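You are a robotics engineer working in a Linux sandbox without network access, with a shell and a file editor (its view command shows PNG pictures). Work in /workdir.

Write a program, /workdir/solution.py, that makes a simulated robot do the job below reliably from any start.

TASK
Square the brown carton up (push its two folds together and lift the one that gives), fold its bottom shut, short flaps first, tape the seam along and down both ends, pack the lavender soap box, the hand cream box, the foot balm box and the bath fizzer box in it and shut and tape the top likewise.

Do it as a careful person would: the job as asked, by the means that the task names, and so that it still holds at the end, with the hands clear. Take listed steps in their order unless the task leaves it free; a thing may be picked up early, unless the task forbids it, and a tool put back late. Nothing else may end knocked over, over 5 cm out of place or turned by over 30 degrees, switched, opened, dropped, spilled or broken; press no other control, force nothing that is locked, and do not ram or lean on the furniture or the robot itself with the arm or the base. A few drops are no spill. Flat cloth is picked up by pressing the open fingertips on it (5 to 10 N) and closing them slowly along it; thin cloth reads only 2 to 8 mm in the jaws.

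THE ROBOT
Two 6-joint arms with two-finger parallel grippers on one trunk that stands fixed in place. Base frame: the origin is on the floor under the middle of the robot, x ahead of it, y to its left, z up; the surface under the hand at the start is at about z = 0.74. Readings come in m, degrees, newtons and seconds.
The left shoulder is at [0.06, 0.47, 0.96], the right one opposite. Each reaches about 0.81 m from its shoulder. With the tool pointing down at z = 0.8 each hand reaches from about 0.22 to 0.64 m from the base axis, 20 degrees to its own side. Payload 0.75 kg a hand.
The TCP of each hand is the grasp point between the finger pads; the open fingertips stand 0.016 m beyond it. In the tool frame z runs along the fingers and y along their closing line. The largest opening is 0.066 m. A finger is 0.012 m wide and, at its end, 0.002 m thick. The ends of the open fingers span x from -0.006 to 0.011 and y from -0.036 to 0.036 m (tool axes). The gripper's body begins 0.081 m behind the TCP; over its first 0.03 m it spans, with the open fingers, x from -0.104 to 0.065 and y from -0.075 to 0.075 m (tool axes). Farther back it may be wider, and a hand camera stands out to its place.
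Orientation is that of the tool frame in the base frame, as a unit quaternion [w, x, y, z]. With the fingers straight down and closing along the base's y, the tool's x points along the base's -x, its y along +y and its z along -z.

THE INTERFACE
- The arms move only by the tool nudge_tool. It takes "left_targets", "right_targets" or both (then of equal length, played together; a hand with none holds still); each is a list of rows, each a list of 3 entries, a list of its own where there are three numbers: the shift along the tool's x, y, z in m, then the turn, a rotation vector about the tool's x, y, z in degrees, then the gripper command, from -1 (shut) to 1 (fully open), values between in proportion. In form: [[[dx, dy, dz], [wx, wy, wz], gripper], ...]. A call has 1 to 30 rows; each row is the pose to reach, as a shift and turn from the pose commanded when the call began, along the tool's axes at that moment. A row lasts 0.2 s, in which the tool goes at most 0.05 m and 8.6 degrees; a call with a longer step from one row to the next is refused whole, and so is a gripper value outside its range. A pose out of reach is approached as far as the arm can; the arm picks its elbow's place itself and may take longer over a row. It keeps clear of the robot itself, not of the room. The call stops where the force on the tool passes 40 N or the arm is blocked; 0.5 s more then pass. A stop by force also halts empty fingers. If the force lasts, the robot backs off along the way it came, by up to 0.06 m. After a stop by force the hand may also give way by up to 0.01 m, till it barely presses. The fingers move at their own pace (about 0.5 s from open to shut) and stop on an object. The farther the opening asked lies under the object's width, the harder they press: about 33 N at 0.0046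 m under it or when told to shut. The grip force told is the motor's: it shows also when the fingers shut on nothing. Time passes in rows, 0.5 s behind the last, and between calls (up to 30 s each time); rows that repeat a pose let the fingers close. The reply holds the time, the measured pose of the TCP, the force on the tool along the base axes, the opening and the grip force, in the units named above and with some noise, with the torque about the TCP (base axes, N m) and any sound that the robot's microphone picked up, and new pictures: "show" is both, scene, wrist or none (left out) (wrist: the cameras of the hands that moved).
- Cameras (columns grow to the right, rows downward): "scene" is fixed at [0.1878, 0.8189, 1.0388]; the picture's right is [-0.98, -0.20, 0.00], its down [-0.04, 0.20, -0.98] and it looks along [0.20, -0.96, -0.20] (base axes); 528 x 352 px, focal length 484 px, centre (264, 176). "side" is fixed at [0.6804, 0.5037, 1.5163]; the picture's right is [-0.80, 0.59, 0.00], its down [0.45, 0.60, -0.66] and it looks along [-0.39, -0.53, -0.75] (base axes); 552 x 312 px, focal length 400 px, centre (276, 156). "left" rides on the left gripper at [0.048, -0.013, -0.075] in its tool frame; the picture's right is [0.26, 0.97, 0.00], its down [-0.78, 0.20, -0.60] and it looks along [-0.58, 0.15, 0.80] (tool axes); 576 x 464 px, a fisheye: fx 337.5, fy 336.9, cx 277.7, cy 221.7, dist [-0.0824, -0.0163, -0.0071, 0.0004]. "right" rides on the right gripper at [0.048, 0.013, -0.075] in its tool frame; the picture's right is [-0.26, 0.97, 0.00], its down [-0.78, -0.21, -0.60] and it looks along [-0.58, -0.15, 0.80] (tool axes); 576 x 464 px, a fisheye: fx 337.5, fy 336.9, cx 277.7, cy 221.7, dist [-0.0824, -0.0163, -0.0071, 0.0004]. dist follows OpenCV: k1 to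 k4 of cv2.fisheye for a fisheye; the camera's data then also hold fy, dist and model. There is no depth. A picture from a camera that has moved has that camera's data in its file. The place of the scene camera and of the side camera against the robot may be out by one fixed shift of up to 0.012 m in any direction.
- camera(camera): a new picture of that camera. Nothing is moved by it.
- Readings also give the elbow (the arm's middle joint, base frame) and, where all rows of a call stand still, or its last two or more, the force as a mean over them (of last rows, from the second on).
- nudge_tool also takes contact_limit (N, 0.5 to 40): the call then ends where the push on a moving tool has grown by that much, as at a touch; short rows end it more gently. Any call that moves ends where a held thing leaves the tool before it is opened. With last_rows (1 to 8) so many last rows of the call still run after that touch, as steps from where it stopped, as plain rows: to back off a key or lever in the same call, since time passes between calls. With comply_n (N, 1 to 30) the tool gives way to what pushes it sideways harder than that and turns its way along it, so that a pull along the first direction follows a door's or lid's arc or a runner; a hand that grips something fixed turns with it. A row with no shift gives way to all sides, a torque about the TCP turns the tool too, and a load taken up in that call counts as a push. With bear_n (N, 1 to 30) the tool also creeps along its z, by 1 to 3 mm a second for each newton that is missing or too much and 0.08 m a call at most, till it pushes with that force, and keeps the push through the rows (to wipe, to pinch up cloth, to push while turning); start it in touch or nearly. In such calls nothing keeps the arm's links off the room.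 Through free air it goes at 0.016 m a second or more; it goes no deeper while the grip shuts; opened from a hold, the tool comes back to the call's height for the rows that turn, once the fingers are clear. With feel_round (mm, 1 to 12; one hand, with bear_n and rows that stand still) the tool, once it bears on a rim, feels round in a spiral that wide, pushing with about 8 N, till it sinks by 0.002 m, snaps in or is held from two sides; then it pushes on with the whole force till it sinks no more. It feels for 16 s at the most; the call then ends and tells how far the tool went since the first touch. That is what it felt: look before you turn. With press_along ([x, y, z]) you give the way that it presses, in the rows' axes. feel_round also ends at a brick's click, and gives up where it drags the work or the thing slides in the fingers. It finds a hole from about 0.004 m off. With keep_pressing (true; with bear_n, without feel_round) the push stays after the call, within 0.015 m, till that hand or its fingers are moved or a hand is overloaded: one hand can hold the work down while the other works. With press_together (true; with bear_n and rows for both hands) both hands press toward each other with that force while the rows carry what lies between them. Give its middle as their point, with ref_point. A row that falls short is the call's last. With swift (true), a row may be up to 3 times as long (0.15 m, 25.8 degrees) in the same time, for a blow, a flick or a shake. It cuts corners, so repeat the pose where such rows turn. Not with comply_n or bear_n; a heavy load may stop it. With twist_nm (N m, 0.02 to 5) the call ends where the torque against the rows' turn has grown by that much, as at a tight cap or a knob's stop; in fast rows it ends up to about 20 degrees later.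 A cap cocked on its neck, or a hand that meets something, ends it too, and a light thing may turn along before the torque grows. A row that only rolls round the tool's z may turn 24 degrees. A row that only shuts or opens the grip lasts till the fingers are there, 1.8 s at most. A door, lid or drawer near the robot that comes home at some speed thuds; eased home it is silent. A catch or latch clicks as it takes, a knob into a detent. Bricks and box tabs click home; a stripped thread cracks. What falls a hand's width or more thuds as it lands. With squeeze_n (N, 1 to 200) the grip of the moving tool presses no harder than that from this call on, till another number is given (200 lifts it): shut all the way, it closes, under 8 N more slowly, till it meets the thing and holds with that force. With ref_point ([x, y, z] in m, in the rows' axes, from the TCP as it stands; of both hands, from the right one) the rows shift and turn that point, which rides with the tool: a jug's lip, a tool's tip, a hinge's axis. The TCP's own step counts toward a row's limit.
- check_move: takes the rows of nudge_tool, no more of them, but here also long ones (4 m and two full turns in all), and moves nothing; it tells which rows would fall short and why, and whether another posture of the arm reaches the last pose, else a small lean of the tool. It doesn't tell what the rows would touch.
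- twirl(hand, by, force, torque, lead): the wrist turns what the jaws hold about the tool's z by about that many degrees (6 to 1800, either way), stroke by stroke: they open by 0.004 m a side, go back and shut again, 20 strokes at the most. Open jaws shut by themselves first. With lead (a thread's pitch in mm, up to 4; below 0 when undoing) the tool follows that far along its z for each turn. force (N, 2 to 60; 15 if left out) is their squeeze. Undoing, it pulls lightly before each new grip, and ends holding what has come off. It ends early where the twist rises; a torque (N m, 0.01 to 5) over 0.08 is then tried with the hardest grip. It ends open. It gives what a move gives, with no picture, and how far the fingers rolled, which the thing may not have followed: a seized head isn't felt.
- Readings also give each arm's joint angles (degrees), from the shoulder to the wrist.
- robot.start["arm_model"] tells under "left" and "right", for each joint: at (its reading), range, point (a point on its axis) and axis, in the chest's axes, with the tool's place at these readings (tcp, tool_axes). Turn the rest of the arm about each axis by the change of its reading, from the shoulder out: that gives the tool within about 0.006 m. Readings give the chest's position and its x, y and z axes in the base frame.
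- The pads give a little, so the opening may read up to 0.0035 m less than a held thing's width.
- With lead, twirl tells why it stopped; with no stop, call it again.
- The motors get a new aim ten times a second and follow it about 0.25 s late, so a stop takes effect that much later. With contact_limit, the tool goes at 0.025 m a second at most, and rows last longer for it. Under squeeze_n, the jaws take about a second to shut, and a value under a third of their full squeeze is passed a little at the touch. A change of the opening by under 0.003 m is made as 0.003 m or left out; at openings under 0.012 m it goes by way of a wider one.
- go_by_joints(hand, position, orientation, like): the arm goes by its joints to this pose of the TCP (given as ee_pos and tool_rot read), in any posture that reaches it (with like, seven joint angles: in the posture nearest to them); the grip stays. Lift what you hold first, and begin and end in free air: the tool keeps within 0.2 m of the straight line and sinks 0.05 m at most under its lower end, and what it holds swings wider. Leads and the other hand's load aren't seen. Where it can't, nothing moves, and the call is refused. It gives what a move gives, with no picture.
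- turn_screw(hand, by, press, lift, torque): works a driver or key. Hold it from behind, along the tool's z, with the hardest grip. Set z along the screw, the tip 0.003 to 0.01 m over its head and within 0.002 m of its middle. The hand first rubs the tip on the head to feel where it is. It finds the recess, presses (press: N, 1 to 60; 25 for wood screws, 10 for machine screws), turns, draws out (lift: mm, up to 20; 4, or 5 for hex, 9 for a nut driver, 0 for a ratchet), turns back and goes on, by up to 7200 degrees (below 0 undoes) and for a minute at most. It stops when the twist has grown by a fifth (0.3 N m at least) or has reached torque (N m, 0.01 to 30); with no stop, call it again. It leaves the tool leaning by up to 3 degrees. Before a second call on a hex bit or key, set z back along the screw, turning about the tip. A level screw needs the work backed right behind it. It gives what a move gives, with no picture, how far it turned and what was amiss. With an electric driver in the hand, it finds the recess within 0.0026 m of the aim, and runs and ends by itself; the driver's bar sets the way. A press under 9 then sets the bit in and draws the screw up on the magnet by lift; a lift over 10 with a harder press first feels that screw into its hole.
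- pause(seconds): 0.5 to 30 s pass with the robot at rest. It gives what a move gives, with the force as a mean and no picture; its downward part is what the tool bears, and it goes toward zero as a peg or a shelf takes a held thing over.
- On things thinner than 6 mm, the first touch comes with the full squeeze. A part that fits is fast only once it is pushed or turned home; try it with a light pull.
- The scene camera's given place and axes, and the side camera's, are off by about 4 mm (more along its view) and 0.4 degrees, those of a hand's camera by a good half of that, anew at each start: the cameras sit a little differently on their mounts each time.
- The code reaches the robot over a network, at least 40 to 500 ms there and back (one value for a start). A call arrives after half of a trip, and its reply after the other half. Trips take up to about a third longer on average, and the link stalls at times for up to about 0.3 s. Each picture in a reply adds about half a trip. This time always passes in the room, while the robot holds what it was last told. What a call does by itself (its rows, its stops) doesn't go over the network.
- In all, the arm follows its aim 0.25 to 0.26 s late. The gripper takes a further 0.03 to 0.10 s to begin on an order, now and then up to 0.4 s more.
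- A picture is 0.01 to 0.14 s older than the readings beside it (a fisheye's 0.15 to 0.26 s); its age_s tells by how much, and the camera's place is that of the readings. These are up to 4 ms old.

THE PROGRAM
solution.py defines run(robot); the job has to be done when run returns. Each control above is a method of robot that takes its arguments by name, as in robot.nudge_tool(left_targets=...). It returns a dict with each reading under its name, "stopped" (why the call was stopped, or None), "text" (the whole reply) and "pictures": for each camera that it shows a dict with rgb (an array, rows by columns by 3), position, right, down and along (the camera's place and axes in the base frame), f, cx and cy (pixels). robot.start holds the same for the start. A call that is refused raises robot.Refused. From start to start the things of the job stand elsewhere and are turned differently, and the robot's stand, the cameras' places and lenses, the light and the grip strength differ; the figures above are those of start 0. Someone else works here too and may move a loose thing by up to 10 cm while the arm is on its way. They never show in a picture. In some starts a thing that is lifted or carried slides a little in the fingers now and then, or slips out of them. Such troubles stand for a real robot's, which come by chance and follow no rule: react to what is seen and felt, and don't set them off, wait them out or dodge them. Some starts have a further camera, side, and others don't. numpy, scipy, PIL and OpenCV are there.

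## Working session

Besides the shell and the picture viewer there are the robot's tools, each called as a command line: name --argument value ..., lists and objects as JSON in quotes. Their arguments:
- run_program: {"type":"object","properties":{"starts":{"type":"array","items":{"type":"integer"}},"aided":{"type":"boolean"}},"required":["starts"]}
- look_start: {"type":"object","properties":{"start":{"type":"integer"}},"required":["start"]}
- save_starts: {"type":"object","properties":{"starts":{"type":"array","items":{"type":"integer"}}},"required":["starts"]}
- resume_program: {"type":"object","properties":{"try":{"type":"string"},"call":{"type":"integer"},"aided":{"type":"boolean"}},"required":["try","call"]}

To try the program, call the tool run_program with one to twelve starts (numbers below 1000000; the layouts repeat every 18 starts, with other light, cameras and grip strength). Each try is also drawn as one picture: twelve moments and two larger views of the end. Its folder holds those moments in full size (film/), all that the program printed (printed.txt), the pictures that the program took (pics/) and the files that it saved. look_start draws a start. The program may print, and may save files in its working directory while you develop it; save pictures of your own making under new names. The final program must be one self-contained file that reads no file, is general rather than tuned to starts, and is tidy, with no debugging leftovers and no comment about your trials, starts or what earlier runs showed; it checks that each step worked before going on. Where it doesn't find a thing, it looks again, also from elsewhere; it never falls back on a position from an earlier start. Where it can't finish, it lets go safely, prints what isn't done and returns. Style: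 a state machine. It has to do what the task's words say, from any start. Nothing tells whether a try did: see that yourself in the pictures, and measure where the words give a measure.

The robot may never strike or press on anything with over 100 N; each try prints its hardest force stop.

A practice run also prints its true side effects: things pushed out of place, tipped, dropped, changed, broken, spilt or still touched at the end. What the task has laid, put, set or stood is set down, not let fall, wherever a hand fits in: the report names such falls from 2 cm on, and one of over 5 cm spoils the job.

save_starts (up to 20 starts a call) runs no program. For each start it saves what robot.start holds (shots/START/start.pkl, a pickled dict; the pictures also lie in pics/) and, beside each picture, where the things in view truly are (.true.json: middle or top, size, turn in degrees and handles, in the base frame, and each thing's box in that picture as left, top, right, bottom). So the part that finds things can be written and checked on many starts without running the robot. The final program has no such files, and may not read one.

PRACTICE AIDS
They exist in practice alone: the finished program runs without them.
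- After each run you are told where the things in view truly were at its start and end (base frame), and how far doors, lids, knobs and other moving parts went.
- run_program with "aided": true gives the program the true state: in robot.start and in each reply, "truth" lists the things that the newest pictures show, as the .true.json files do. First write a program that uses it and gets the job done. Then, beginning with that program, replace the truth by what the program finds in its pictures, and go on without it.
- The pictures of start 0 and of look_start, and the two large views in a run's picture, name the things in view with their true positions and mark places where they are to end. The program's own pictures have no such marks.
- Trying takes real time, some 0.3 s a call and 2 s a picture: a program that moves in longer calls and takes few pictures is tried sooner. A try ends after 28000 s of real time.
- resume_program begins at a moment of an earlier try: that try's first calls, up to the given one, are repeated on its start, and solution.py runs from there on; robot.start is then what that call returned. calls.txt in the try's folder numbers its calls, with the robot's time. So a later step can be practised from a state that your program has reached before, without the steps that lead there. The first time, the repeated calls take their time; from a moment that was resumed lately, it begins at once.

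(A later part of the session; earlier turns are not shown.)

```bash
cd /workdir && cat src/65_gun.py src/60_carton.py src/61_touches.py
```

```text
# ------------------------------------------------------------ the tape gun
# Its frame lies on the table under its middle, x from the handle to the roller. It is taken by the handle from above;
# when lifted it swivels in the fingers till the handle's end meets the hand. Upright, its weight twists it a little.

ROLLER, ROLLER_RADIUS = vec(0.1415, -0.0505, 0.029), 0.012
GUN_WEIGHT, GUN_MIDDLE, GUN_HANDLE, HANDLE_WIDTH = 4.5, vec(0.02, 0, 0.029), vec(-0.05, -0.018, 0.029), 0.022
GUN_PARTS = [((-0.154, -0.03, 0.01), (-0.03, -0.007, 0.048)), ((-0.02, -0.047, 0), (0.09, 0.063, 0.058)),
             ((0.09, -0.063, 0), (0.154, -0.025, 0.058))]
END_WALL, SEAM = BODY[0] + ROLLER_RADIUS, BOARD + ROLLER_RADIUS
ALL_AXES, ALONG_TOP, ALONG_WALL = vec(1, 1, 1), vec(1, 1, 0), vec(0, 1, 1)


def gun_grasp(height):
    """The tool's pose in the gun's frame, with the fingertips so high over the table."""
    return placed(FINGERTIP, aim(0), (-0.058, -0.018, height))


def gun_hold(height):
    """The tool's pose in the frame of the gun once that has swivelled."""
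    pivot = vec(0.003, 0, 0.008)
    return gun_grasp(height) @ Pose(pivot, rot_y(-32 - 600 * height)) @ Pose(-pivot)


def drum(x, y, radius, low, high):
    return np.array([(x + radius * c, y + radius * s, z) for c, s in map(cos_sin, range(0, 360, 15)) for z in (low, high)])


GUN_GRASP, GUN_HOLD = gun_grasp(0.007), gun_hold(0.005)
GUN_LOAD = GUN_HOLD.inv() @ np.vstack([block_points(*part, 0.03) for part in GUN_PARTS])
GUN_SHAPE = [np.array([(x, -0.018 + sy * y, 0.0295 + sz * z) for x in (-0.1535, -0.033)
                       for y, z in ((0.011, 0.0125), (0.007, 0.0165)) for sy in (-1, 1) for sz in (-1, 1)]),
             drum(0.035, 0.008, 0.054, 0.005, 0.055), drum(0.14, -0.052, ROLLER_RADIUS, 0.005, 0.053)]


def fit_gun(views, guess):
    """The gun's place on the table near a guess, and the share of its outline that fits."""
    x, share, count = fit_outline(views, is_not_mat, lambda x: [moved(guess, *x) @ part for part in GUN_SHAPE], vec(0.02, 0.02, 8))
    return moved(guess, *x), share * (count > 50)


def spot_gun(view):
    """The gun's place, found by its red handle, and the share of its outline that fits."""
    grid, handle = plan_grid(on_table(0.42, -0.52, 0), 0.32, 0.004, 0.035), GUN_SHAPE[0].mean(0) * (1, 1, 0)
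    place = match_plan(view.sample(view.evidence(is_red), grid), grid, [GUN_SHAPE[0] - handle], range(0, 180, 4))[0]
    return max((fit_gun([view], place @ Pose(R=rot_z(turn)) @ Pose(-handle)) for turn in (0, 180)), key=lambda fit: fit[1])


def measure_hold(view, tool):
    """How the gun sits in the hand, from the rim of its roll, which shows between the fingers; None if it does not."""
    tape = view.evidence(is_tape)
    band = np.array([[(-0.015, y, 0.055 + z) for y in np.linspace(-0.029, -0.017, 9)] for z in np.linspace(-0.002, 0.002, 8)])

    def contrast(hold):
        values = view.sample(tape, tool @ hold.inv() @ band)
        return values[:4].mean() - values[4:].mean()

    hold = max(map(gun_hold, np.arange(-0.005, 0.016, 0.0004)), key=contrast)
    return hold if contrast(hold) > 0.5 else None


def gun_hand(rim, x, z, lean, hold=GUN_HOLD):
    """The tool pose that sets the roller at x, z in the rim's frame, the gun leaning forward by so much."""
    upright = np.array([[1.0, 0, 0], [0, 0, 1], [0, -1, 0]])
    gun = rim @ placed(ROLLER, upright @ rot_z(90 + lean), (x, 0, z))
    return gun @ Pose(GUN_HANDLE, rot_z(7.5 * cos_sin(lean)[1])) @ Pose(-GUN_HANDLE) @ hold


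class Stroke:
    """Leads the gun's roller along the seam through stations (x, z, lean, push along x, push along z)."""

    def __init__(self, rig, rim, hold, station):
        self.rig, self.arm, self.rim, self.hold = rig, rig.right, rim, hold
        self.roller, self.middle = hold.inv() @ ROLLER, hold.inv() @ GUN_MIDDLE
        self.station, self.extra = np.array(station, float), np.zeros(3)
        self.q = self.arm.solve(gun_hand(rim, *station[:3]), self.arm.q)
        self.width, rig.heard = self.arm.width, ""

    def posture(self, station):
        """Joint angles that put the roller in place and, near a straight wrist, give up a little of the gun's bearing."""
        wanted, last = gun_hand(self.rim, *station[:3], self.hold), self.q

        def misfit(q):
            tool = self.arm.place(q)
            return np.r_[(tool @ self.roller - wanted @ self.roller) / 0.0003, to_rotvec(wanted.R.T @ tool.R) / 3,
                         (q - last) / vec(30, 30, 30, 2.5, 30, 30)]

        self.q = least_squares(misfit, last).x
        push = self.rim.R @ (vec(station[3], 0, station[4]) + self.extra)
        return self.q + self.arm.give(self.q, vec(0, 0, GUN_WEIGHT), self.middle) + self.arm.give(self.q, push, self.roller)

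    def run(self, *stations, speed=0.025):
        track = []
        for station in map(np.array, stations):
            step = np.abs(station - self.station)
            count = int(np.ceil(max(np.hypot(*step[:2]) / speed / ROW_TIME, step[2] / 12 / ROW_TIME, step[3:].max() / 2, 1)))
            track += [self.posture(self.station + (station - self.station) * (i + 1) / count) for i in range(count)]
            self.station = station.astype(float)
        stopped = self.rig.play({"right": [(q, SHUT) for q in track + track[-1:]]})
        if stopped:
            raise Trouble(f"the tape gun was stopped: {stopped}")

    def error(self):
        """From where the roller is to where it should be, in the rim's frame."""
        return self.rim.R.T @ (gun_hand(self.rim, *self.station[:3], self.hold) @ self.roller - self.arm.pose @ self.roller)

    def twist(self):
        """How far the handle forces the jaws apart, which it does from about 2 N across the gun."""
        return self.arm.width - self.width

    def uplift(self):
        """With the gun leaning forward: how much higher the roller is, by the twist it has, than its station says."""
        return np.interp(self.twist(), (0, 0.0002, 0.002), (0.021, 0.014, -0.012)) * cos_sin(self.station[2])[1] / 0.91

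    def correct(self, free, within=0.004):
        """Push against whatever holds the roller off its station along the free axes."""
        for _ in range(4):
            error = self.error() * free
            if np.abs(error).max() < within:
                return
            stiffness = self.rim.R.T @ self.arm.stiffness(self.roller) @ self.rim.R
            self.extra = np.clip(self.extra + 0.7 * (stiffness @ error) * free, -10, 10)
            self.run(self.station)


def taping_plan(rim):
    """The stroke in two runs, since the wrist passes through straight as the gun leans forward."""
    upright = ((-0.15, -0.03, -3), (-END_WALL, -0.04, -3), (-END_WALL, SEAM, -3), (0, SEAM, -3), (0.09, SEAM, -3))
    leaning = ((0.135, -0.02, 66), (END_WALL, -0.04, 66))
    return [("right", np.vstack([hand_points(HANDLE_WIDTH), GUN_LOAD]), [gun_hand(rim, *station) for station in run])
            for run in (upright, leaning)]


# ------------------------------------------------------ the squared carton
# Its frame, the rim, lies in the middle of the opening that is worked on: z points out of it, x along the length.
# Flaps 0 and 2 are the long ones, at +y and -y; 1 and 3 the short ones, at -x and +x. Their angles grow inward.

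BODY, FLOOR = vec(0.1035, 0.0735, 0.101), -0.0955
ON_FLAPS, ON_BOTTOM = 0.1715, 0.1045  # from the rim to the carton's other end


class Carton:
    def __init__(self, rim, depth, angles=(0, 0, 0, 0), skew=0.0):
        self.rim, self.depth, self.angles, self.skew = rim, depth, np.array(angles, float), skew

    def at(self, rim):
        return Carton(rim, self.depth, self.angles)

    def facing(self, yaw):
        """The same carton, its frame turned half round if that is nearer to a yaw."""
        if abs(wrap(self.rim.yaw - yaw)) <= 90:
            return self
        return Carton(self.rim @ Pose(R=rot_z(180)), self.depth, np.roll(self.angles, 2))

    def hinge(self, k):
        """A flap's frame in the rim's: x along its hinge, z toward its edge, y out of its outer face."""
        return Pose(R=rot_z(90 * k)) @ Pose((0, LENGTH / 2, -BOARD) if k % 2 else (0, WIDTH / 2, 0), rot_x(self.angles[k]))

    def pieces(self):
        """The long walls, the end walls and the flaps, each as a frame in the rim's and two corners."""
        return ([(Pose(), (-LENGTH / 2, -BODY[1], -self.depth), (LENGTH / 2, BODY[1], 0)),
                 (Pose(), (-BODY[0], -WIDTH / 2, BOARD - self.depth), (BODY[0], WIDTH / 2, -BOARD))]
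                + [(self.hinge(k), (-half, 0, 0), (half, BOARD, FLAP)) for k, half in enumerate((0.097, 0.067) * 2)])

    def parts(self):
        c, s = cos_sin(self.skew)
        sheared = self.rim @ Pose((0, (c - 1) * BODY[1], 0), np.array([[1, s, 0], [0, c, 0], [0, 0, 1]]))
        return [sheared @ (frame @ corners_of(low, high)) for frame, low, high in self.pieces()]

    def points(self):
        return self.rim @ np.vstack([frame @ block_points(low, high, 0.04) for frame, low, high in self.pieces()])

    def blocks(self):
        return [Block(self.rim @ frame, low, high) for frame, low, high in self.pieces()]

    def fit(self, views, skew=3.0):
        """The carton near this one that best fits the views, the share of its outline that does, and that outline's length."""
        def varied(x):
            return Carton(moved(self.rim, *x[:3]), self.depth, self.angles + x[4:], self.skew + x[3])

        spread = vec(0.015, 0.015, 6, skew, 10, 10, 10, 10)
        x, share, count = fit_outline(views, is_card, lambda x: varied(x).parts(), spread)
        return varied(x), share - 0.08 * np.maximum(np.abs(x / spread)[3:] - 2, 0).sum(), count

    def search(self, views, skew=3.0):
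        """Like fit, for a carton that may stand anywhere near by: tried where it would show all over as card."""
        middle = self.rim @ vec(0, 0, -self.depth / 2)
        points = 0.95 * (self.points() - middle)
        shifts = np.array(list(product(np.arange(-0.156, 0.16, 0.012), np.arange(-0.156, 0.16, 0.012), [0])))
        images = [cv2.blur(view.evidence(is_card), (7, 7)) for view in views]
        places = []
        for turn in range(-90, 90, 10):
            grid = middle + shifts[:, None] + points @ rot_z(turn).T
            scores = sum(view.sample(image, grid) for view, image in zip(views, images)).mean(1)
            places.append((scores.max(), Pose(middle + shifts[scores.argmax()], rot_z(turn)) @ Pose(-middle) @ self.rim))
        places.sort(key=lambda place: -place[0])
        fits = [Carton(rim, self.depth, self.angles, self.skew).fit(views, skew) for rim in [self.rim] + [rim for _, rim in places[:3]]]
        return max(fits, key=lambda fit: fit[1])

    def pinch(self, k, lean, roll, bend):
        """The tool pose, in the rim's frame, that holds a flap by its edge and bends it a little."""
        return self.hinge(k) @ Pose(R=rot_x(bend)) @ Pose((0, BOARD / 2, FLAP - 0.011), aim(0, lean, roll))


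def lying(skew):
    """The bottom's rim in the frame of the flat carton, when that has been opened to within so much of square."""
    return Pose((BODY[1] * cos_sin(skew)[1], -BODY[2] / 2, BODY[1]), rot_x(90))


def standing(place, depth):
    """The rim of a carton that stands at a place on the table."""
    return Pose((*place.p[:2], TABLE + depth), rot_z(place.yaw))


def tumbled(carton, axle, R, lift):
    """The rim of a carton that is turned about a point of its own, which stays over its place, just off the table."""
    rim = placed(axle, R, carton.rim @ axle)
    return rim.shifted(0, 0, TABLE + lift - np.vstack(carton.at(rim).parts())[:, 2].min())


# ------------------------------------------------------------ the touches
# Each function gives the touch of one hand in one piece of work, for some stage of that work. A plan is a list of
# (hand, points of the hand, poses): the poses that the work takes a hand through, for finding a place to do it in.

BACK_CORNER, FRONT_CORNER = vec(-0.002, 0, 0.016), vec(0.010, 0, 0.016)
SIDE = {"left": -1, "right": 1}


def both(touch, frame, *stages):
    return [[touch(frame, hand, *stage) for stage in stages] for hand in HANDS]


def plan_for(openings, paths):
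    return [(hand, hand_points(opening), path) for hand, opening, path in zip(HANDS, openings, paths)]


def foremost(R, direction):
    """The corner of a fingertip that meets a surface first."""
    return max((BACK_CORNER, FRONT_CORNER), key=lambda corner: (R @ corner) @ direction)


def dragging(way, point, R, force):
    """A shut hand comes down on a point of a thing, presses on it and takes it along a way."""
    spots = [place @ point for place in way]
    pulls = [vec(0, 0, -force) + 0.35 * force * unit(b - a + 1e-9) for a, b in zip(spots, spots[1:])]
    return ([Touch(Pose(), FINGERTIP, R, spots[0] + (0, 0, 0.065)), Touch(Pose(), FINGERTIP, R, spots[0] + (0, 0, 0.008)),
             Touch(Pose(), FINGERTIP, R, spots[0], (0, 0, -force))]
            + [Touch(Pose(), FINGERTIP, R, spot, pull) for spot, pull in zip(spots[1:], pulls)])


# Squaring, in the flat carton's frame. `near` is where the left hand has found the near fold.

def backstop(flat, x, z, push=0, press=0):
    """The left fingertips behind the near fold."""
    return Touch(flat, (0.004, -0.002, 0.016), aim(0, 41, -90), (x, 0, z), (push, 0, -press))


def poke(flat, x, z, push=0, press=0):
    """The right fingertips against the far fold."""
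    return Touch(flat, BACK_CORNER, aim(180, 36), (x, 0, z), (-push, 0, -press))


def far_fold(near, angle):
    """The far fold's x and z when the end walls stand at an angle."""
    return vec(near + LENGTH, BOARD) + WIDTH * np.array(cos_sin(angle))


def lift_fold(flat, near, angle, force):
    at = far_fold(near, angle)
    return poke(flat, *at, *force * unit(at - (near, BOARD)))


UPPER_FINGER = vec(0.004, 0.034, 0.016)


def straddle(flat, near, angle, push=0, press=0, back=0.0, up=0.0):
    """The right hand astride the far fold, one finger on top of the carton."""
    x, z = far_fold(near, angle) + (back - np.interp(angle, (68, 90), (0.071, 0.058)), BOARD + up)
    return Touch(flat, UPPER_FINGER, aim(180, 22, 90), (x, 0, z), (-push, 0, -press))


def squaring_plan(flat):
    left = [backstop(flat, x, z) for x, z in ((-0.109, 0.04), (-0.112, 0.003), (-0.085, 0.003), (-0.16, 0.09))]
    right = [poke(flat, 0.248, 0.04), poke(flat, 0.25, 0.007)] + [lift_fold(flat, -0.09, a, 0) for a in (30, 60, 90, 35)]
    return plan_for((SHUT, OPEN), (left, right))


def straightening_plan(flat, first):
    left = [backstop(flat, x, z) for x, z in ((-0.125, 0.03), (NEAR_FOLD, 0.003), (-0.16, 0.09))]
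    right = [straddle(flat, NEAR_FOLD, first, back=0.025, up=0.05)] + [straddle(flat, NEAR_FOLD, a) for a in (first, 94, 115, 136)]
    return plan_for((SHUT, OPEN), (left, right))


SWING_BEND = -15


def swinging_up(carton, goal):
    """The rims through which the lying carton swings up to stand at a place, bottom upward."""
    axle = vec(0, 0, -BODY[2] / 2)
    shift, turn = (goal.p - carton.rim @ axle) * (1, 1, 0), wrap(goal.yaw - carton.rim.yaw)
    rims = [tumbled(carton, axle, rot_z(t * turn) @ carton.rim.R @ rot_x(-90 * t), 0.015).shifted(t * shift)
            for t in np.linspace(0, 1, 8)[1:]]
    return [carton.rim] + rims + [rims[-1].shifted(0, 0, -0.017)]


def pinching_plans(carton, hands, flaps, rims, bend=0):
    """The ways to take the carton by a flap and lead it through some rims. The flap may be bent at first."""
    back, blocks = Pose((0, 0, -0.036)), carton.blocks()
    for lean, k, roll, hand in product((15, -15, 0, -30, 30, -42, 42), flaps, (180, 0), hands):
        path = [rim @ carton.pinch(k, lean, roll, part) for rim, part in zip(rims, np.linspace(bend, 0, len(rims)))]
        if all(block.distance(path[0] @ HAND_BODY) > 0.01 for block in blocks):
            yield [(hand, hand_points(OPEN), [path[0] @ back] + path + [path[-1] @ back])]


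# The flaps, in the rim's frame, which has its x toward the robot and so its y toward the robot's right.

def crease(carton, hand, angle, radius, opening, off=0.0, force=0):
    """One finger pushes a short flap in; the other stays outside the wall, so that shutting them creases it."""
    end, (c, s) = -SIDE[hand], cos_sin(angle)
    lean, aside = (18, 0.02) if max(carton.angles[::2]) < -45 else (10, -0.018)
    R, normal = aim(90 + 90 * end, np.interp(angle, (0, 90), (10, 5)), 90) @ rot_y(-lean), vec(end * c, 0, s)
    at = vec(end * (LENGTH / 2 - radius * s), aside * np.sign(R[1, 0]), radius * c - BOARD) + (0.0045 + off) * normal
    return Touch(carton.rim, (0, -end * np.sign(R[0, 1]) * opening / 2, 0.016), R, at, -force * normal)


def creasing_plan(carton):
    return plan_for((0.054, 0.054), both(crease, carton, (0, 0.08, 0.054, 0.012), (0, 0.055, 0.054), (90, 0.04, 0.054),
                                         (150, 0.035, 0.02)))


def fold(rim, hand, angle, radius, off=0.0, force=0):
    """The fingertips push a long flap over from its outer side."""
    side, (c, s) = SIDE[hand], cos_sin(angle)
    R, normal = aim(90 if side < 0 else -55, np.interp(angle, (-80, -20), (60, 42))), vec(0, side * c, s)
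    if side > 0:
        radius = min(radius, np.interp(angle, (45, 90), (0.1, 0.035)))
    at = vec(0.062 if side < 0 else 0.035, side * (WIDTH / 2 - radius * s), radius * c) + (BOARD + off) * normal
    return Touch(rim, foremost(R, -normal), R, at, -force * normal)


def hold_seam(rim, twist, tip, force):
    """The open left hand turns about one fingertip till the other stands on the second long flap."""
    R, finger = rot_z(twist) @ rot_y(-tip) @ aim(90, 42), vec(0, 0.034, 0)
    point = FRONT_CORNER + finger * (tip > 0)
    return Touch(rim, point, R, vec(0.028, -0.027, BOARD) + R @ (point - FRONT_CORNER - finger), (0, 0, -force))


def hold_down(rim, height, force=0):
    """The left hand on the carton's edge, beside the way of the tape gun."""
    return Touch(rim, FRONT_CORNER, aim(90, 48), (0, -0.06, BOARD + height), (0, 0, -force))


def folding_plan(rim, first):
    left, right = both(fold, rim, (first, 0.1, 0.015), (first, 0.055, 0.015), (max(first, 0), 0.055), (90, 0.043))
    held = hold_seam(rim, 42, 0, 0)
    left += [hold_seam(rim, 21, 0, 0), held, held.shifted(0, 0, 0.07), held.toward(hold_down(rim, 0.06), 0.5), hold_down(rim, 0)]
    return plan_for((OPEN, SHUT), (left, right))


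def spread(rim, hand, angle, radius=0.05, off=0.0, force=0):
    """The fingertips push a long flap outward from its inner side."""
    side, (c, s) = SIDE[hand], cos_sin(angle)
    normal = vec(0, side * c, -s)
    corner = BACK_CORNER + (0.012 * np.clip((angle - 90) / 30, 0, 1), 0, 0)
    at = vec(0, side * (WIDTH / 2 + radius * s), radius * c) - (0.001 + off) * normal
    return Touch(rim, corner, aim(-90 * side, 15, 180), at, force * normal)


def spreading_plan(rim):
    return plan_for((OPEN, OPEN), both(spread, rim, (0, 0.105, 0.012), (0,), (90,), (150,)))


FLIP_AXLE = vec(0, 0, -0.0425)


def flipped(carton, angle, lift):
    return tumbled(carton, FLIP_AXLE, carton.rim.R @ rot_y(-angle), lift)


def flip(carton, hand, angle, lift, gap=0.0, force=0):
    """The carton is squeezed between the hands; it turns on the left fingertip as the right hand rolls.

    The right fingertips grip only while they stand nearly square to the wall, so that hand tilts no sooner than the table demands."""
    side, rim = SIDE[hand], flipped(carton, angle, lift)
    if hand == "left":
        rim, R = placed(FLIP_AXLE, carton.rim.R, rim @ FLIP_AXLE), aim(90, 60)
    else:
        tilt = np.interp((rim @ FLIP_AXLE)[2] - TABLE, (0.046, 0.054, 0.066, 0.1), (26, 18, 14, 6))
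        R = np.array([[0.0, -1, 0], [0, 0, -1], [1, 0, 0]]) @ rot_z(30) @ rot_y(tilt)
    return Touch(rim, BACK_CORNER, R, FLIP_AXLE + (0, side * (BODY[1] + gap), 0), (0, -side * force, 0))


def flipping_plan(carton):
    return plan_for((SHUT, OPEN), both(flip, carton, (0, 0, 0.03), *[(a, 0.02) for a in range(0, 181, 45)], (180, 0, 0.04)))
```

```bash
cd /workdir && cat src/62_boxes.py && sed -n 95,219p src/30_camera.py && cat dev/lab.py
```

```text
# --------------------------------------------------------------- the boxes
# A box's frame lies in the middle of its underside, x along its length. It is gripped across its width.
# seat: x, y and yaw in the carton; lean: about its length, away from a near wall; rake: of the hand toward its end.

def is_pink(r, g, b):
    return np.minimum(np.minimum(r - g, r - b) - 0.05, b - g + 0.005) / 0.03


def is_purple(r, g, b):
    return np.minimum(np.minimum(r - g - 0.01, b - g - 0.02), b - r + 0.015) / 0.02


def is_green(r, g, b):
    return np.minimum(g - r - 0.09, g - b - 0.04) / 0.03


def is_yellow(r, g, b):
    return np.minimum(g - b - 0.15, r - g + 0.02) / 0.04


Box = namedtuple("Box", "size tint seat lean rake depth")
BOXES = {"hand cream box": Box(vec(0.115, 0.036, 0.034), is_pink, (0, -0.044, 0), 17, 10, 0.012),
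         "lavender soap box": Box(vec(0.082, 0.054, 0.03), is_purple, (-0.056, 0.02, 90), -21, 7, 0.015),
         "foot balm box": Box(vec(0.072, 0.044, 0.028), is_green, (0.056, 0.021, 90), 21, 7, 0.015),
         "bath fizzer box": Box(vec(0.052, 0.052, 0.05), is_yellow, (0.0025, 0.021, 90), 0, 7, 0.016)}


def box_grasp(box):
    return placed(FINGERTIP, aim(0) @ rot_y(-box.rake), (0, 0, box.size[2] - box.depth))


def box_opening(box):
    return min(OPEN, box.size[1] + 0.024)


def picking_plans(place, box):
    """The ways to come down on a box."""
    grasps = [moved(place, 0, 0, turn) @ box_grasp(box) for turn in range(0, 360, 90 if box.size[0] == box.size[1] else 180)]
    return [[("left", hand_points(box_opening(box)), [grasp.shifted(0, 0, 0.08), grasp])] for grasp in grasps]


def box_seat(rim, box):
    """The tool pose that sets a box's lower edge down just over the carton's floor."""
    x, y, yaw = box.seat
    edge = vec(0, np.sign(box.lean) * box.size[1] / 2, 0)
    return rim @ placed(edge, rot_z(yaw) @ rot_x(-box.lean), vec(x, y, FLOOR + 0.003) + rot_z(yaw) @ edge) @ box_grasp(box)


def box_block(box):
    return box.size * (-0.5, -0.5, 0), box.size * (0.5, 0.5, 1)


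def spot_box(views, box, near, reach, table):
    """The place within reach where most of a box's colour shows, and how much of it."""
    grid = plan_grid(on_table(*near[:2], 0), reach, 0.005, 0.7 * box.size[2])
    tinted = sum(view.sample(np.maximum(view.evidence(box.tint), 0), grid) for view in views)
    seen = sum(view.sample(view.clear, grid).astype(float) for view in views)
    in_front = grid[..., 0] < np.interp(grid[..., 1], table.ys, table.far) - 0.02
    amount = cv2.GaussianBlur(in_front * tinted / np.maximum(seen, min(2, len(views))), (0, 0), 3)
    return grid[np.unravel_index(amount.argmax(), amount.shape)], amount.max()


def match_top(views, box, near, reach, turns):
    """The place near a given one where a box's top best fits the edges and colours in the views, and a score up to 1."""
    length, width = np.round(500 * box.size[:2]).astype(int)
    grid = plan_grid(near, reach + 0.001 * np.hypot(length, width) + 0.006, 0.001, box.size[2])
    plans = [np.dstack([np.sqrt(view.sample(view.colours(), grid)), view.sample(view.clear, grid)]) for view in views]
    tint = np.mean([view.sample(np.maximum(view.evidence(box.tint), 0), grid) for view in views], axis=0)
    middle, span, best = len(grid) // 2, int(1000 * reach), (None, -1)

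    def turned(image):
        return cv2.warpAffine(image, cv2.getRotationMatrix2D((middle, middle), turn, 1), image.shape[:2])

    def window(image, size, dx=0, dy=0):
        return cv2.blur(image, size)[middle + dy - span:middle + dy + span + 1, middle + dx - span:middle + dx + span + 1]

    for turn in turns:
        sides = np.zeros((2, 4, 2 * span + 1, 2 * span + 1))
        for plan in map(turned, plans):
            seen = cv2.erode((plan[..., 3] > 0.99).astype(np.float32), np.ones((3, 3)))
            for k, (dx, dy, size, run) in enumerate(((1, 0, (1, 2 * width - 5), length), (0, 1, (2 * length - 5, 1), width))):
                step = cv2.blur(cv2.Sobel(plan[..., :3], -1, dx, dy), (1 + 8 * dy, 1 + 8 * dx))
                edge = np.tanh(np.linalg.norm(step, axis=2) / 9) * seen
                for row, image in zip(sides, (edge, seen)):
                    row[2 * k:2 * k + 2] += [window(image, size, s * run * dx, s * run * dy) for s in (-1, 1)]
        score = np.sqrt((sides[0] + 0.03) / (sides[1] + 0.15)).mean(0) ** 2
        score *= 0.5 + 0.5 * np.tanh(window(turned(tint), (2 * length + 1, 2 * width + 1)) / 0.15)
        if score.max() > best[1]:
            row, column = np.unravel_index(score.argmax(), score.shape)
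            best = near @ Pose(R=rot_z(turn)) @ Pose((0.001 * (column - span), 0.001 * (row - span), 0)), score.max()
    return best


def find_box(views, box, near, reach, table):
    """A box's place on the tray or the table and a score, or (None, 0) where its colour doesn't show."""
    spot, amount = spot_box(views, box, near, reach, table)
    if amount < 0.05:
        return None, 0
    rough = match_top(views, box, Pose((*spot[:2], TABLE + TRAY_FLOOR)), 0.025 + 0.4 * box.size[0], range(-90, 90, 5))[0]
    return match_top(views, box, rough, 0.005, range(-4, 5))


def packing_plan(rim):
    return [("left", hand_points(OPEN), [box_seat(rim, box).shifted(0, 0, 0.12), box_seat(rim, box)]) for box in BOXES.values()]
    return np.minimum((2 * r - g - b - 0.05) / 0.13, (g - b - 0.02) / 0.04)


def is_red(r, g, b):
    return np.minimum((r - 2 * g + b - 0.08) / 0.1, (r - b - 0.06) / 0.06)


def is_tape(r, g, b):
    return np.minimum((r - b - 0.25) / 0.1, (g - b - 0.05) / 0.05)


def is_grey(r, g, b):
    return np.minimum(is_not_mat(r, g, b), np.minimum(0.05 - (r - b), r + g + b - 0.88) / 0.03)


# ---------------------------------------------------------------- outlines

def plan_grid(frame, reach, step, height):
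    """Points of a level square grid in a frame; rows follow y, columns x."""
    axis = np.arange(-round(reach / step), round(reach / step) + 1) * step
    x, y = np.meshgrid(axis, axis)
    return frame @ np.stack([x, y, np.full_like(x, height)], -1)


def match_plan(evidence, grid, parts, yaws):
    """Where on the table convex parts, seen from above, best fit evidence laid out on a grid. Returns (place, score)."""
    step = grid[0, 1, 0] - grid[0, 0, 0]
    half = int(np.linalg.norm(np.vstack(parts)[:, :2], axis=1).max() / step) + 6
    best = (None, -np.inf)
    for yaw in yaws:
        inside = np.zeros((2 * half + 1,) * 2, np.uint8)
        for part in parts:
            corners = 8 * (half + (part @ rot_z(yaw).T)[:, :2] / step)
            cv2.fillConvexPoly(inside, cv2.convexHull(np.round(corners).astype(np.int32)), 1, shift=3)
        band = np.ones((9, 9), np.uint8)
        kernel = 2.0 * inside - 0.5 * cv2.erode(inside, band) - cv2.dilate(inside, band)
        score = cv2.filter2D(evidence, -1, kernel / np.abs(kernel).sum(), borderType=cv2.BORDER_CONSTANT)
        if score.max() > best[1]:
            best = (on_table(*grid[np.unravel_index(score.argmax(), score.shape)][:2], yaw), score.max())
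    return best


def find_edges(view, image, pixels, normal, span, least, colours=None):
    """The strongest fall of an image along each normal, within span pixels, and which of them are clear edges.

    With colours given, an edge is put where they change fastest within that fall."""
    steps = np.arange(-span - 2, span + 2.01, 0.5)
    lines = pixels[:, None] + steps[None, :, None] * normal[:, None]
    if len(pixels) == 0:
        return pixels, np.zeros(0, bool)
    values, seen = cv2.remap(image, lines.astype(np.float32), None, cv2.INTER_LINEAR), view.shows(lines)
    reach = 2 if colours is None else 6
    fall = (values[:, 6 - reach:len(steps) - 6 - reach] - values[:, 6 + reach:len(steps) - 6 + reach])
    fall *= seen[:, :-12] & seen[:, 12:]
    sharpness = fall
    if colours is not None:
        tints = cv2.remap(colours, lines.astype(np.float32), None, cv2.INTER_LINEAR)
        sharpness = np.linalg.norm(tints[:, 4:-8] - tints[:, 8:-4], axis=2) * np.clip(fall / least - 0.5, 0, 1)
    best = (sharpness * (1 - 0.3 * np.abs(steps[6:-6]) / span)).argmax(1)
    inner, rows = np.clip(best, 1, fall.shape[1] - 2), np.arange(len(pixels))
    a, b, c = (sharpness[rows, inner + k] for k in (-1, 0, 1))
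    offset = steps[inner + 6] + 0.5 * np.clip(0.5 * (a - c) / np.minimum(a - 2 * b + c, -1e-6), -1, 1)
    return pixels + offset[:, None] * normal, (best == inner) & (fall[rows, inner] > least)


def outline(view, parts):
    """Points on the outline of convex parts in a view, as weights of their corners, with their pixels and normals."""
    corners = np.vstack(parts)
    ahead = unit(corners.mean(0) - view.pose.p)
    across = unit(np.cross(view.pose.R[:, 1], ahead))
    local = (corners - view.pose.p) @ np.array([across, np.cross(ahead, across), ahead]).T
    flat = local[:, :2] / np.maximum(local[:, 2:], 0.005)
    firsts = np.cumsum([0] + [len(part) for part in parts])
    hulls = [a + cv2.convexHull(flat[a:b].astype(np.float32), returnPoints=False).ravel() for a, b in zip(firsts, firsts[1:])]
    sides = [(hull, np.roll(hull, -1), unit((flat[np.roll(hull, -1)] - flat[hull])[:, ::-1] * (1, -1) + 1e-12)) for hull in hulls]
    ends, shares = [], []
    for i, j, outward in (side for hull in sides for side in zip(*hull)):
        count = int(np.linalg.norm(corners[j] - corners[i]) / 0.006 + 0.7)
        t = (np.arange(count)[:, None] + 0.5) / max(count, 1)
        between = local[i] + t * (local[j] - local[i])
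        beside = between[:, :2] / np.maximum(between[:, 2:], 0.005) + 0.008 * outward
        free = np.all([((beside[:, None] - flat[a]) * n).sum(2).max(1) > 0 for a, _, n in sides], axis=0)
        ends += [(i, j)] * free.sum()
        shares += list(t[free])
    first, last = np.eye(len(corners))[np.reshape(ends, (-1, 2)).astype(int).T]
    weights = first + np.reshape(shares, (-1, 1)) * (last - first)
    pixels = view.project(weights @ corners)
    normal = unit(view.project((weights + 0.01 * (last - first)) @ corners) - pixels)[:, ::-1] * (1, -1)
    seen = view.shows(pixels)
    return weights[seen], pixels[seen], normal[seen]


def fit_outline(views, test, model, spread, crisp=True, spans=(22, 14, 9, 5, 4, 3)):
    """Fit model(x), a list of convex parts, to the edges of a colour. x starts at 0 and is expected within `spread`.

    Returns x, the share of the outline in view that lies on an edge, and the number of its points in view."""
    images, x = [(view.evidence(test), view.colours() if crisp else None) for view in views], np.zeros(len(spread))

    def offsets(x):
        corners = np.vstack(model(x * spread))
        return np.concatenate([((view.project(weights @ corners) - found) * normal).sum(1) for view, weights, found, normal in edges])

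    def misfit(x):
        scaled = 4 * offsets(x) / span
        return np.r_[span / 4 * np.sign(scaled) * np.sqrt(np.log1p(scaled ** 2)), x]

    for span in spans:
        edges, count = [], 0
        for view, (image, colours) in zip(views, images):
            weights, pixels, normal = outline(view, model(x * spread))
            found, used = find_edges(view, image, pixels, normal, span, 0.45, colours)
            edges.append((view, weights[used], found[used], normal[used]))
            count += len(pixels)
        x = least_squares(misfit, x, max_nfev=10).x
    fits = (np.abs(offsets(x)) < 2).sum()
    return x * spread, fits / max(count, 1), count


def agreement(view, test, parts):
    """The share of an outline that has the colour just inside it and none just outside; 1 if too little of it shows."""
    weights, pixels, normal = outline(view, parts)
    step = normal * 0.012 * view.focal / np.linalg.norm(weights @ np.vstack(parts) - view.pose.p, axis=1, keepdims=True)
    inner, outer = (map_coordinates(view.evidence(test), side.T[::-1], order=0) for side in (pixels - step, pixels + step))
    seen = inner * outer != 0
    return np.mean((inner > outer + 0.8)[seen]) if seen.sum() > 20 else 1.0
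"""dev harness: call counting, truth log, snapshots for resume_program"""
import pickle, builtins, os, time
import numpy as np
import sol
from sol import *
from PIL import Image
np.set_printoptions(precision=3,suppress=True,linewidth=170)
def log(*a):
    with open('log.txt','a') as f: builtins.print(*a,file=f)
class Tap:
    def __init__(s,robot):
        s._r=robot; s.start=robot.start; s.Refused=robot.Refused; s.n=0; s.truth={}; s.fresh=set(); s.last=robot.start; s.verbose=True
        s.take(robot.start)
    def take(s,r):
        if r.get('pictures') and 'truth' in r:
            s.truth.update({t['name']:t for t in r['truth']}); s.fresh={t['name'] for t in r['truth']}
        if 'right_ee_pos' in r: s.last=r
    def __getattr__(s,name):
        f=getattr(s._r,name)
        def g(**kw):
            s.n+=1
            try: r=f(**kw)
            except s.Refused as e:
                log('   REFUSED',s.n,name,e); raise
            s.take(r)
            if name!='camera' and getattr(s,'job',None) and not r.get('stopped'):
                with open('rec.txt','a') as f_:
                    for h,a in s.job.arms.items():
                        old=a.reply; a.reply=r; qr=a.read_joints(); a.reply=old; qs=inverse(h,a.sent,qr)
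                        if qs is not None: builtins.print(s.n,int(h=='right'),*np.round(np.r_[qs,qr,r[h+'_ft_force'],r[h+'_ft_torque'],a.drift,a.trim,a.q-a.errors[:6],name=='pause'],3),file=f_)
            if name!='camera':
                extra=[l for l in r['text'].split('\n') if l.strip() and not l.startswith(('time','left_','right_','chest','left joints allow','right joints allow','stops so far'))]
                if extra and s.verbose: log('   !',s.n,' | '.join(extra)[:330])
            return r
        return g
def key(r): return '/workdir/snaps/%.1f_%s.pkl'%(r['time'],'_'.join('%.3f'%x for x in list(r['right_ee_pos'])+list(r['left_ee_pos'])))
def nearest(r):
    import glob
    me=np.r_[r['time']*.002,r['right_ee_pos'],r['left_ee_pos']]
    def d(f):
        v=np.array([float(x) for x in os.path.basename(f)[:-4].split('_')]); v[0]*=.002
        return round(np.abs(v-me).max()/.0015),-os.path.getmtime(f)
    f=min(glob.glob('/workdir/snaps/*.pkl'),key=d); assert d(f)[0]<3,(f,d(f)); return f
def snap(job,label):
    tap=job.robot; job.wait(0.5); job.robot=None
    for a in job.arms.values(): a.reply={k:v for k,v in a.reply.items() if k not in('pictures','truth')}
    pickle.dump((job,label,tap.n,tap.truth),open(key(tap.last),'wb')); job.robot=tap
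    log('SNAP',label,'call',tap.n,'t',tap.last['time'])
def begin(robot):
    tap=Tap(robot); sol.print=lambda *a:log('>>',*a)
    if robot.start.get('time',0)>0:
        job,label,tap.n,tr=pickle.load(open(nearest(robot.start),'rb')); tap.truth={**tr,**tap.truth}; job.robot=tap
        for a in job.arms.values(): a.reply=robot.start
        for k,v in dict(heard='',gun_home=None).items(): job.__dict__.setdefault(k,v)
        if job.gun_home is None: job.gun_home=job.gun
        log('resumed',label,tap.n); tap.job=job; return job,label
    tap.job=Job(tap); return tap.job,None
def st(job,tag=''):
    log('#%d t=%.1f %s'%(job.robot.n,job.robot.last['time'],tag),*['%s e%s %.1f° F%s w%.1f'%(h[0],np.round((a.pose.p-a.target.p)*1e3,1),a.pose.gap(a.target)[1],np.round(a.force,1),a.width*1e3) for h,a in job.arms.items()])
def pic(job,cam,name=None):
    p=job.robot.camera(camera=cam)['pictures'][cam]
    Image.fromarray(p['rgb']).save('v_%03d_%s.png'%(job.robot.n,name or cam)); return p
def carton(job,cams=('side',),tag=''):
    fr=set(); tap=job.robot
    for c in cams: pic(job,c,c+('_'+tag if tag else '')); fr|=tap.fresh
    t=tap.truth; c=t.get('brown carton',{})
    log('   carton#%d'%tap.n,tag,'' if 'brown carton' in fr else 'STALE',c.get('centre'),c.get('yaw'),c.get('tilt'),' '.join('%s=%d'%(''.join(w[0] for w in n.split()[2:]),t[n]['now']) for n in sorted(fr) if 'now' in t[n]))
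def keep(view,name):
    Image.fromarray(view.rgb).save('v_%s.png'%name); pickle.dump(view,open('v_%s.pkl'%name,'wb'))
def true_flat(job):
    i=job.robot.truth['brown carton inside']
    return on_table(*i['top'][:2],i['yaw'])@Pose((0,.045,0))
def steps(job,state,until=None):
    """run the state machine with a snapshot before each state"""
    first=True
    while state is not None and state!=until:
        if not first: snap(job,state)
        first=False; t0=time.process_time()
        state=job.step(state); log('   cpu %.1f'%(time.process_time()-t0))
    if state is not None: snap(job,state)
    return state
def truth_things(job,off=(-.003,-.008,0)):
    t=job.robot.truth; job.things={}
    for a in job.arms.values():
        if not hasattr(a,'load'): a.load=np.zeros((0,3))
    for n,x in t.items():
        if 'size' in x and 'centre' in x and 'brown' not in n:
            fr=Pose(np.array(x['centre'])+off,rot_z(x['yaw'])); h=np.array(x['size'])/2
            if 'leaflet' in n:
                job.things[n]=[Block(fr@Pose((0,-h[1],-h[2]),rot_x(-32)),(-h[0],0,0),(h[0],.2,.32))]
            else: job.things[n]=[Block(fr,-h,h)]
def truth_box(job,off=(-.003,-.008,0),cams=('scene','side'),expect=None):
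    """pose of the squared carton from the truth"""
    if expect is not None and type(job.robot._r).__name__=='Fake': return expect
    seen={}
    for c in cams:
        job.robot.camera(camera=c); seen.update({n:job.robot.truth[n] for n in job.robot.fresh})
    P={n[13:] or 'front wall':np.array(x['centre'])+off for n,x in seen.items() if n.startswith('brown') and 'centre' in x}
    M={'front wall':(0,.0717,0),'back wall':(0,-.0717,0),'left wall':(-.1017,0,0),'right wall':(.1017,0,0)}
    A=[M[n] for n in M if n in P]; B=[P[n] for n in M if n in P]
    for w in ('front','back','left','right'):
        for e,sg in (('top',1),('bottom',-1)):
            n='brown carton %s %s flap'%(w,e)
            if n in seen and 'pivot' in seen[n]:
                m=np.array(M[w+' wall']); A.append(m*(.07/.0717 if w in('front','back') else .1/.1017)+(0,0,sg*(.0505 if w in('front','back') else .047))); B.append(np.array(seen[n]['pivot'])+off)
    A,B=np.array(A),np.array(B); R=Rotation.align_vectors(B-B.mean(0),A-A.mean(0))[0].as_matrix(); box=Pose(B.mean(0)-R@A.mean(0),R)
    log('   box#%d'%job.robot.n,box.p,'yaw %.1f'%box.yaw,'up',box.R[2],'rms %.1f'%(1e3*np.std(box@A-B)),' '.join('%s=%d'%(''.join(w[0] for w in n.split()[2:]),x['now']) for n,x in sorted(seen.items()) if 'now' in x))
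    return box
```

```bash
cd /workdir && cat src/25_space.py && cat tmp/ed.py && cat dev/dry.py
```

```text
# --------------------------------------------------------------- free space

def block_points(low, high, spacing=0.025):
    """Points on the faces of a block."""
    axes = [np.linspace(a, b, 2 + int((b - a) / spacing)) for a, b in zip(low, high)]
    points = np.stack(np.meshgrid(*axes), -1).reshape(-1, 3)
    return points[np.any((points == low) | (points == high), axis=1)]


def corners_of(low, high):
    return np.array(list(product(*zip(low, high))), float)


class Block:
    """An obstacle: a block between two corners in a frame."""

    def __init__(self, frame, low, high):
        self.to_local, self.low, self.high = frame.inv(), np.array(low, float), np.array(high, float)

    def distance(self, points):
        local = self.to_local @ points
        beyond = np.maximum(self.low - local, local - self.high)
        return (np.linalg.norm(np.maximum(beyond, 0), axis=-1) + np.minimum(beyond.max(-1), 0)).min()


TABLE_TOP = Block(Pose(), (-1, -2, 0), (2, 2, TABLE))
STAND = Block(Pose(), (-0.4, -0.62, 0), (0.165, 0.62, 0.83))
HAND_BODY = np.vstack([block_points(*corners) for corners in (
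    ((-0.017, -0.075, -0.1), (0.026, 0.075, -0.072)), ((0.03, -0.022, -0.085), (0.065, 0.022, -0.065)),
    ((-0.104, -0.03, -0.125), (-0.05, 0.03, -0.083)), ((-0.035, -0.035, -0.2), (0.035, 0.035, -0.1)))])


def hand_points(opening):
    """Points on a hand with its fingers this far apart, in the tool frame."""
    finger = [(x, side * (opening / 2 + y), z)
              for t in np.linspace(0, 1, 4) for x in (-0.002 - 0.023 * t, 0.010 + 0.022 * t)
              for y in (0, 0.002 + 0.022 * t) for z in [0.016 - 0.066 * t] for side in (-1, 1)]
    return np.vstack([finger, HAND_BODY])


def limb_points(arm, q):
    """Points on the middle line of the upper arm and the forearm."""
    elbow, wrist, _ = links(arm.hand, q)
    t = np.linspace(0, 1, 8)[:, None]
    return np.vstack([SHOULDER[arm.hand] + t[3:] * (elbow - SHOULDER[arm.hand]), elbow + t * (wrist - elbow)])


class Space:
    """What one arm, with what it carries, has to keep clear of."""

    def __init__(self, arm, blocks, points, other=None):
        self.arm, self.blocks, self.points = arm, blocks, points
        self.other = other and (cKDTree(other.target @ np.vstack([hand_points(other.opening), other.load])),
                                cKDTree(limb_points(other, other.q)))

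    def room(self, q):
        """The least distance to anything at these joint angles."""
        if joint_margin(q) < 3:
            return -1.0
        hand, limbs = self.arm.place(q) @ self.points, limb_points(self.arm, q)
        gaps = [min(block.distance(hand), block.distance(limbs) - 0.035) for block in self.blocks]
        gaps.append(np.hypot(*(hand[hand[:, 2] < 1.05] - SHOULDER[self.arm.hand])[:, :2].T).min(initial=1) - 0.09)
        gaps.append(np.linalg.norm(hand[::4, None] - limbs[None, :4], axis=-1).min() - 0.05)
        if self.other:
            for tree, thick in zip(self.other, (0.015, 0.05)):
                gaps += [tree.query(hand)[0].min() - thick, tree.query(limbs)[0].min() - thick - 0.035]
        return min(gaps)

    def passable(self, a, b, margins):
        """Whether the way by the joints from a to b keeps margins that may be less near its two ends."""
        count = 2 + int(np.abs(b - a).max() / 3)
        for t in sorted(np.linspace(0, 1, count), key=lambda t: abs(t - 0.5)):
            steps = np.array([t, 1 - t]) * (count - 1)
            if self.room(a + t * (b - a)) < min(0.025, *(np.array(margins) + 0.002 * steps)):
                return False
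        return True

    def route(self, goal):
        """Postures that lead to the goal, or None."""
        arm, start = self.arm, self.arm.q

        def leaving(q, back, height):
            """Draw back along the fingers, then go up."""
            drawn = arm.place(q) @ Pose((0, 0, -back))
            return [arm.solve(drawn, q), arm.solve(drawn.shifted(0, 0, height), q)]

        exits = ((0, 0), (0, 0.05), (0.03, 0), (0, 0.12), (0.03, 0.08), (0, 0.2))
        outs, ins = ([leaving(q, *exit) for exit in exits] for q in (start, goal))
        ways = [a + b[::-1] for a in outs for b in ins]
        ways += [outs[RANDOM.integers(5)] + [(start + goal) / 2 + RANDOM.normal(0, 22, 6) - (0, 20, 0, 0, 0, 0)]
                 + ins[RANDOM.integers(5)][::-1] for _ in range(200)]
        for way in ways:
            if any(q is None for q in way):
                continue
            stops = [start] + [q for q, before in zip(way + [goal], [start] + way) if np.abs(q - before).max() > 0.2]
            margins = [min(0.025, self.room(q) - 0.003) for q in stops]
            if min(margins) >= min(margins[0], margins[-1], 0.012) and all(
                    self.passable(*stops[i:i + 2], margins[i:i + 2]) for i in range(len(stops) - 1)):
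                return stops[1:] or [goal]
        return None


def comfort(track):
    """How well postures keep off the joints' stops, a stretched elbow and a straight or whirling wrist: under 0 is too near."""
    if any(q is None for q in track):
        return -1.0
    whirl = np.abs(np.diff(track, axis=0)).max(initial=0)
    return min((80 - whirl) / 20, *(min((joint_margin(q) - 6) / 6, (q[2] - 22) / 16, (abs(q[4]) - 9) / 8) for q in track))


def best_track(arm, poses, least=0.0):
    """The joint angles through a row of poses in the better of the wrist's two postures; None if neither will do."""
    q, tracks = arm.solve(poses[0]), []
    if q is None:
        return None
    for near in sorted((q, np.r_[q[:3], wrap(q[3] + 180), -q[4], wrap(q[5] + 180)]), key=lambda q: abs(q[3])):
        track = []
        for pose in poses:
            near = arm.solve(pose, near)
            if near is None:
                return None
            track.append(near)
        if comfort(track) >= least:
            tracks.append(track)
    return max(tracks, key=lambda track: min(comfort(track), 1) - np.abs(track)[:, 3].max() / 90, default=None)


def by_distance(places, origin):
    return sorted(places, key=lambda place: np.linalg.norm(place.p - origin.p) + 0.002 * abs(wrap(place.yaw - origin.yaw)))


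def easiest(options, ease):
    """The first option with an ease of 1 or more, else the one with the most; None if none is over 0."""
    best, most = None, 0
    for option in options:
        value = ease(option)
        if value >= 1:
            return option
        if value > most:
            best, most = option, value
    return best


def slide_way(start, goal, room):
    """Places through which a thing can be slid from start to goal with room all round; None if there are none."""
    least = min(0.012, room(start) - 0.004, room(goal) - 0.004)
    for spread in np.linspace(0, 0.07, 150):
        stops = [start, moved(start.toward(goal, RANDOM.uniform(0, 1) ** 2), *RANDOM.normal(0, spread, 2), 0), goal]
        way = [a.toward(b, t) for a, b in zip(stops, stops[1:]) for t in np.linspace(0, 1, 6)[1:]]
        if all(room(place) > least for place in way):
            return way
    return None
def sub(f,a,b,n=1):
    import glob
    f=glob.glob('/workdir/src/%s*'%f)[0] if not f.startswith('/') else f
    s=open(f).read(); assert s.count(a)==n,(f,a,s.count(a)); open(f,'w').write(s.replace(a,b))
def between(f,a,b,new):
    "replace from the start of a up to the start of b"
    import glob
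    f=glob.glob('/workdir/src/%s*'%f)[0] if not f.startswith('/') else f
    s=open(f).read(); assert s.count(a)==1,(f,a,s.count(a)); i=s.index(a); j=s.index(b,i+1) if b else len(s); open(f,'w').write(s[:i]+new+s[j:])
"""planning dry run on pickled layouts: python3 dev/dry.py run k"""
import sys,time,os; sys.dont_write_bytecode=True; sys.path.insert(0,'/workdir/dev')
import sol
from sol import *
import fake,pickle,lab
np.set_printoptions(precision=3,suppress=True,linewidth=170)
SOFT=('fingers','long flaps do','not square')
def expect_(c,m):
    if not c and not any(w in m for w in SOFT): raise Trouble(m)
sol.expect=expect_; sol.measure_hold=lambda *a:GUN_HOLD
class Dry(Job):
    def look(s,hand): s.wait(); return None
    def inspect(s,hand,points,count=1):
        v=Job.inspect(s,hand,points,count)
        if len(v)<count: print('    FEW VIEWS',hand,len(v))
        return v
    def find_carton(s,skew=3):
        for h in HANDS: s.inspect(h,s.carton.points())
    def check_carton(s,*h): pass
    def find_tray(s,v): pass
    def sight(s,hand,name,count): s.park(hand); return count
    def learn(s): pass
    def find_boxes(s,v,n):
        if not s.boxes: Job.find_boxes(s,v,n)
    def carry_carton(s,goal):
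        a=s.carton.rim; Job.carry_carton(s,goal); print('    carry',a.p,round(a.yaw),'->',s.carton.rim.p,round(s.carton.rim.yaw),'goal',goal.p,round(goal.yaw))
    def pinch(s,h,f,rims,b=0):
        r=Job.pinch(s,h,f,rims,b)
        if r: print('    pinched to',rims[-1].p,round(rims[-1].yaw))
        return r
    def slide(s,way,grips,*a):
        r=Job.slide(s,way,grips,*a); print('    slide',list(grips),way[0].p,round(way[0].yaw),'->',way[-1].p,round(way[-1].yaw),r); return r
    def tape_end(s): s.rise('right',height=.1); return 'return_gun'
if __name__=='__main__':
  for k in sys.argv[2:]:
    j,t=pickle.load(open(f'/workdir/runs/{sys.argv[1]}_start{k}/job.pkl','rb')); f=fake.Fake('start1')
    f.cmd={h:a.sent for h,a in j.arms.items()}; f.q={h:a.read_joints() for h,a in j.arms.items()}
    s=Dry(f); s.__dict__.update({n:v for n,v in j.__dict__.items() if n not in('robot','things')})
    for a in s.arms.values(): a.holds=None
    state='take_stock'; print('=== layout',k); f0,m0=sol.fit_gun,sol.match_top
    try:
      while state:
        t0=time.process_time(); r0=f.r['time']; sol.print=lambda *a:None; was=state; state=s.step(state)
        if was=='take_stock': sol.fit_gun=lambda v,g:(g,1); sol.match_top=lambda v,b,n,*a:(n,1); print('  gun',s.gun.p,round(s.gun.yaw),'table',s.table.outline[:,0].min(0),s.table.outline[:,0].max(0))
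        extra=''
        if was=='sight_flat': extra=s.squaring_ease(s.flat)
        if was=='fold_long_flaps': extra=s.closing_ease(s.carton)
        print('  %s cpu %.0f robot %.0f'%(was,time.process_time()-t0,f.r['time']-r0),extra)
        if s.visits[was]>6: raise Trouble('loop')
    except Trouble as e: print('  TROUBLE in',state,e)
    s.robot=None; pickle.dump((s,state),open(f'/tmp/dry{k}.pkl','wb')); sol.fit_gun,sol.match_top=f0,m0
```

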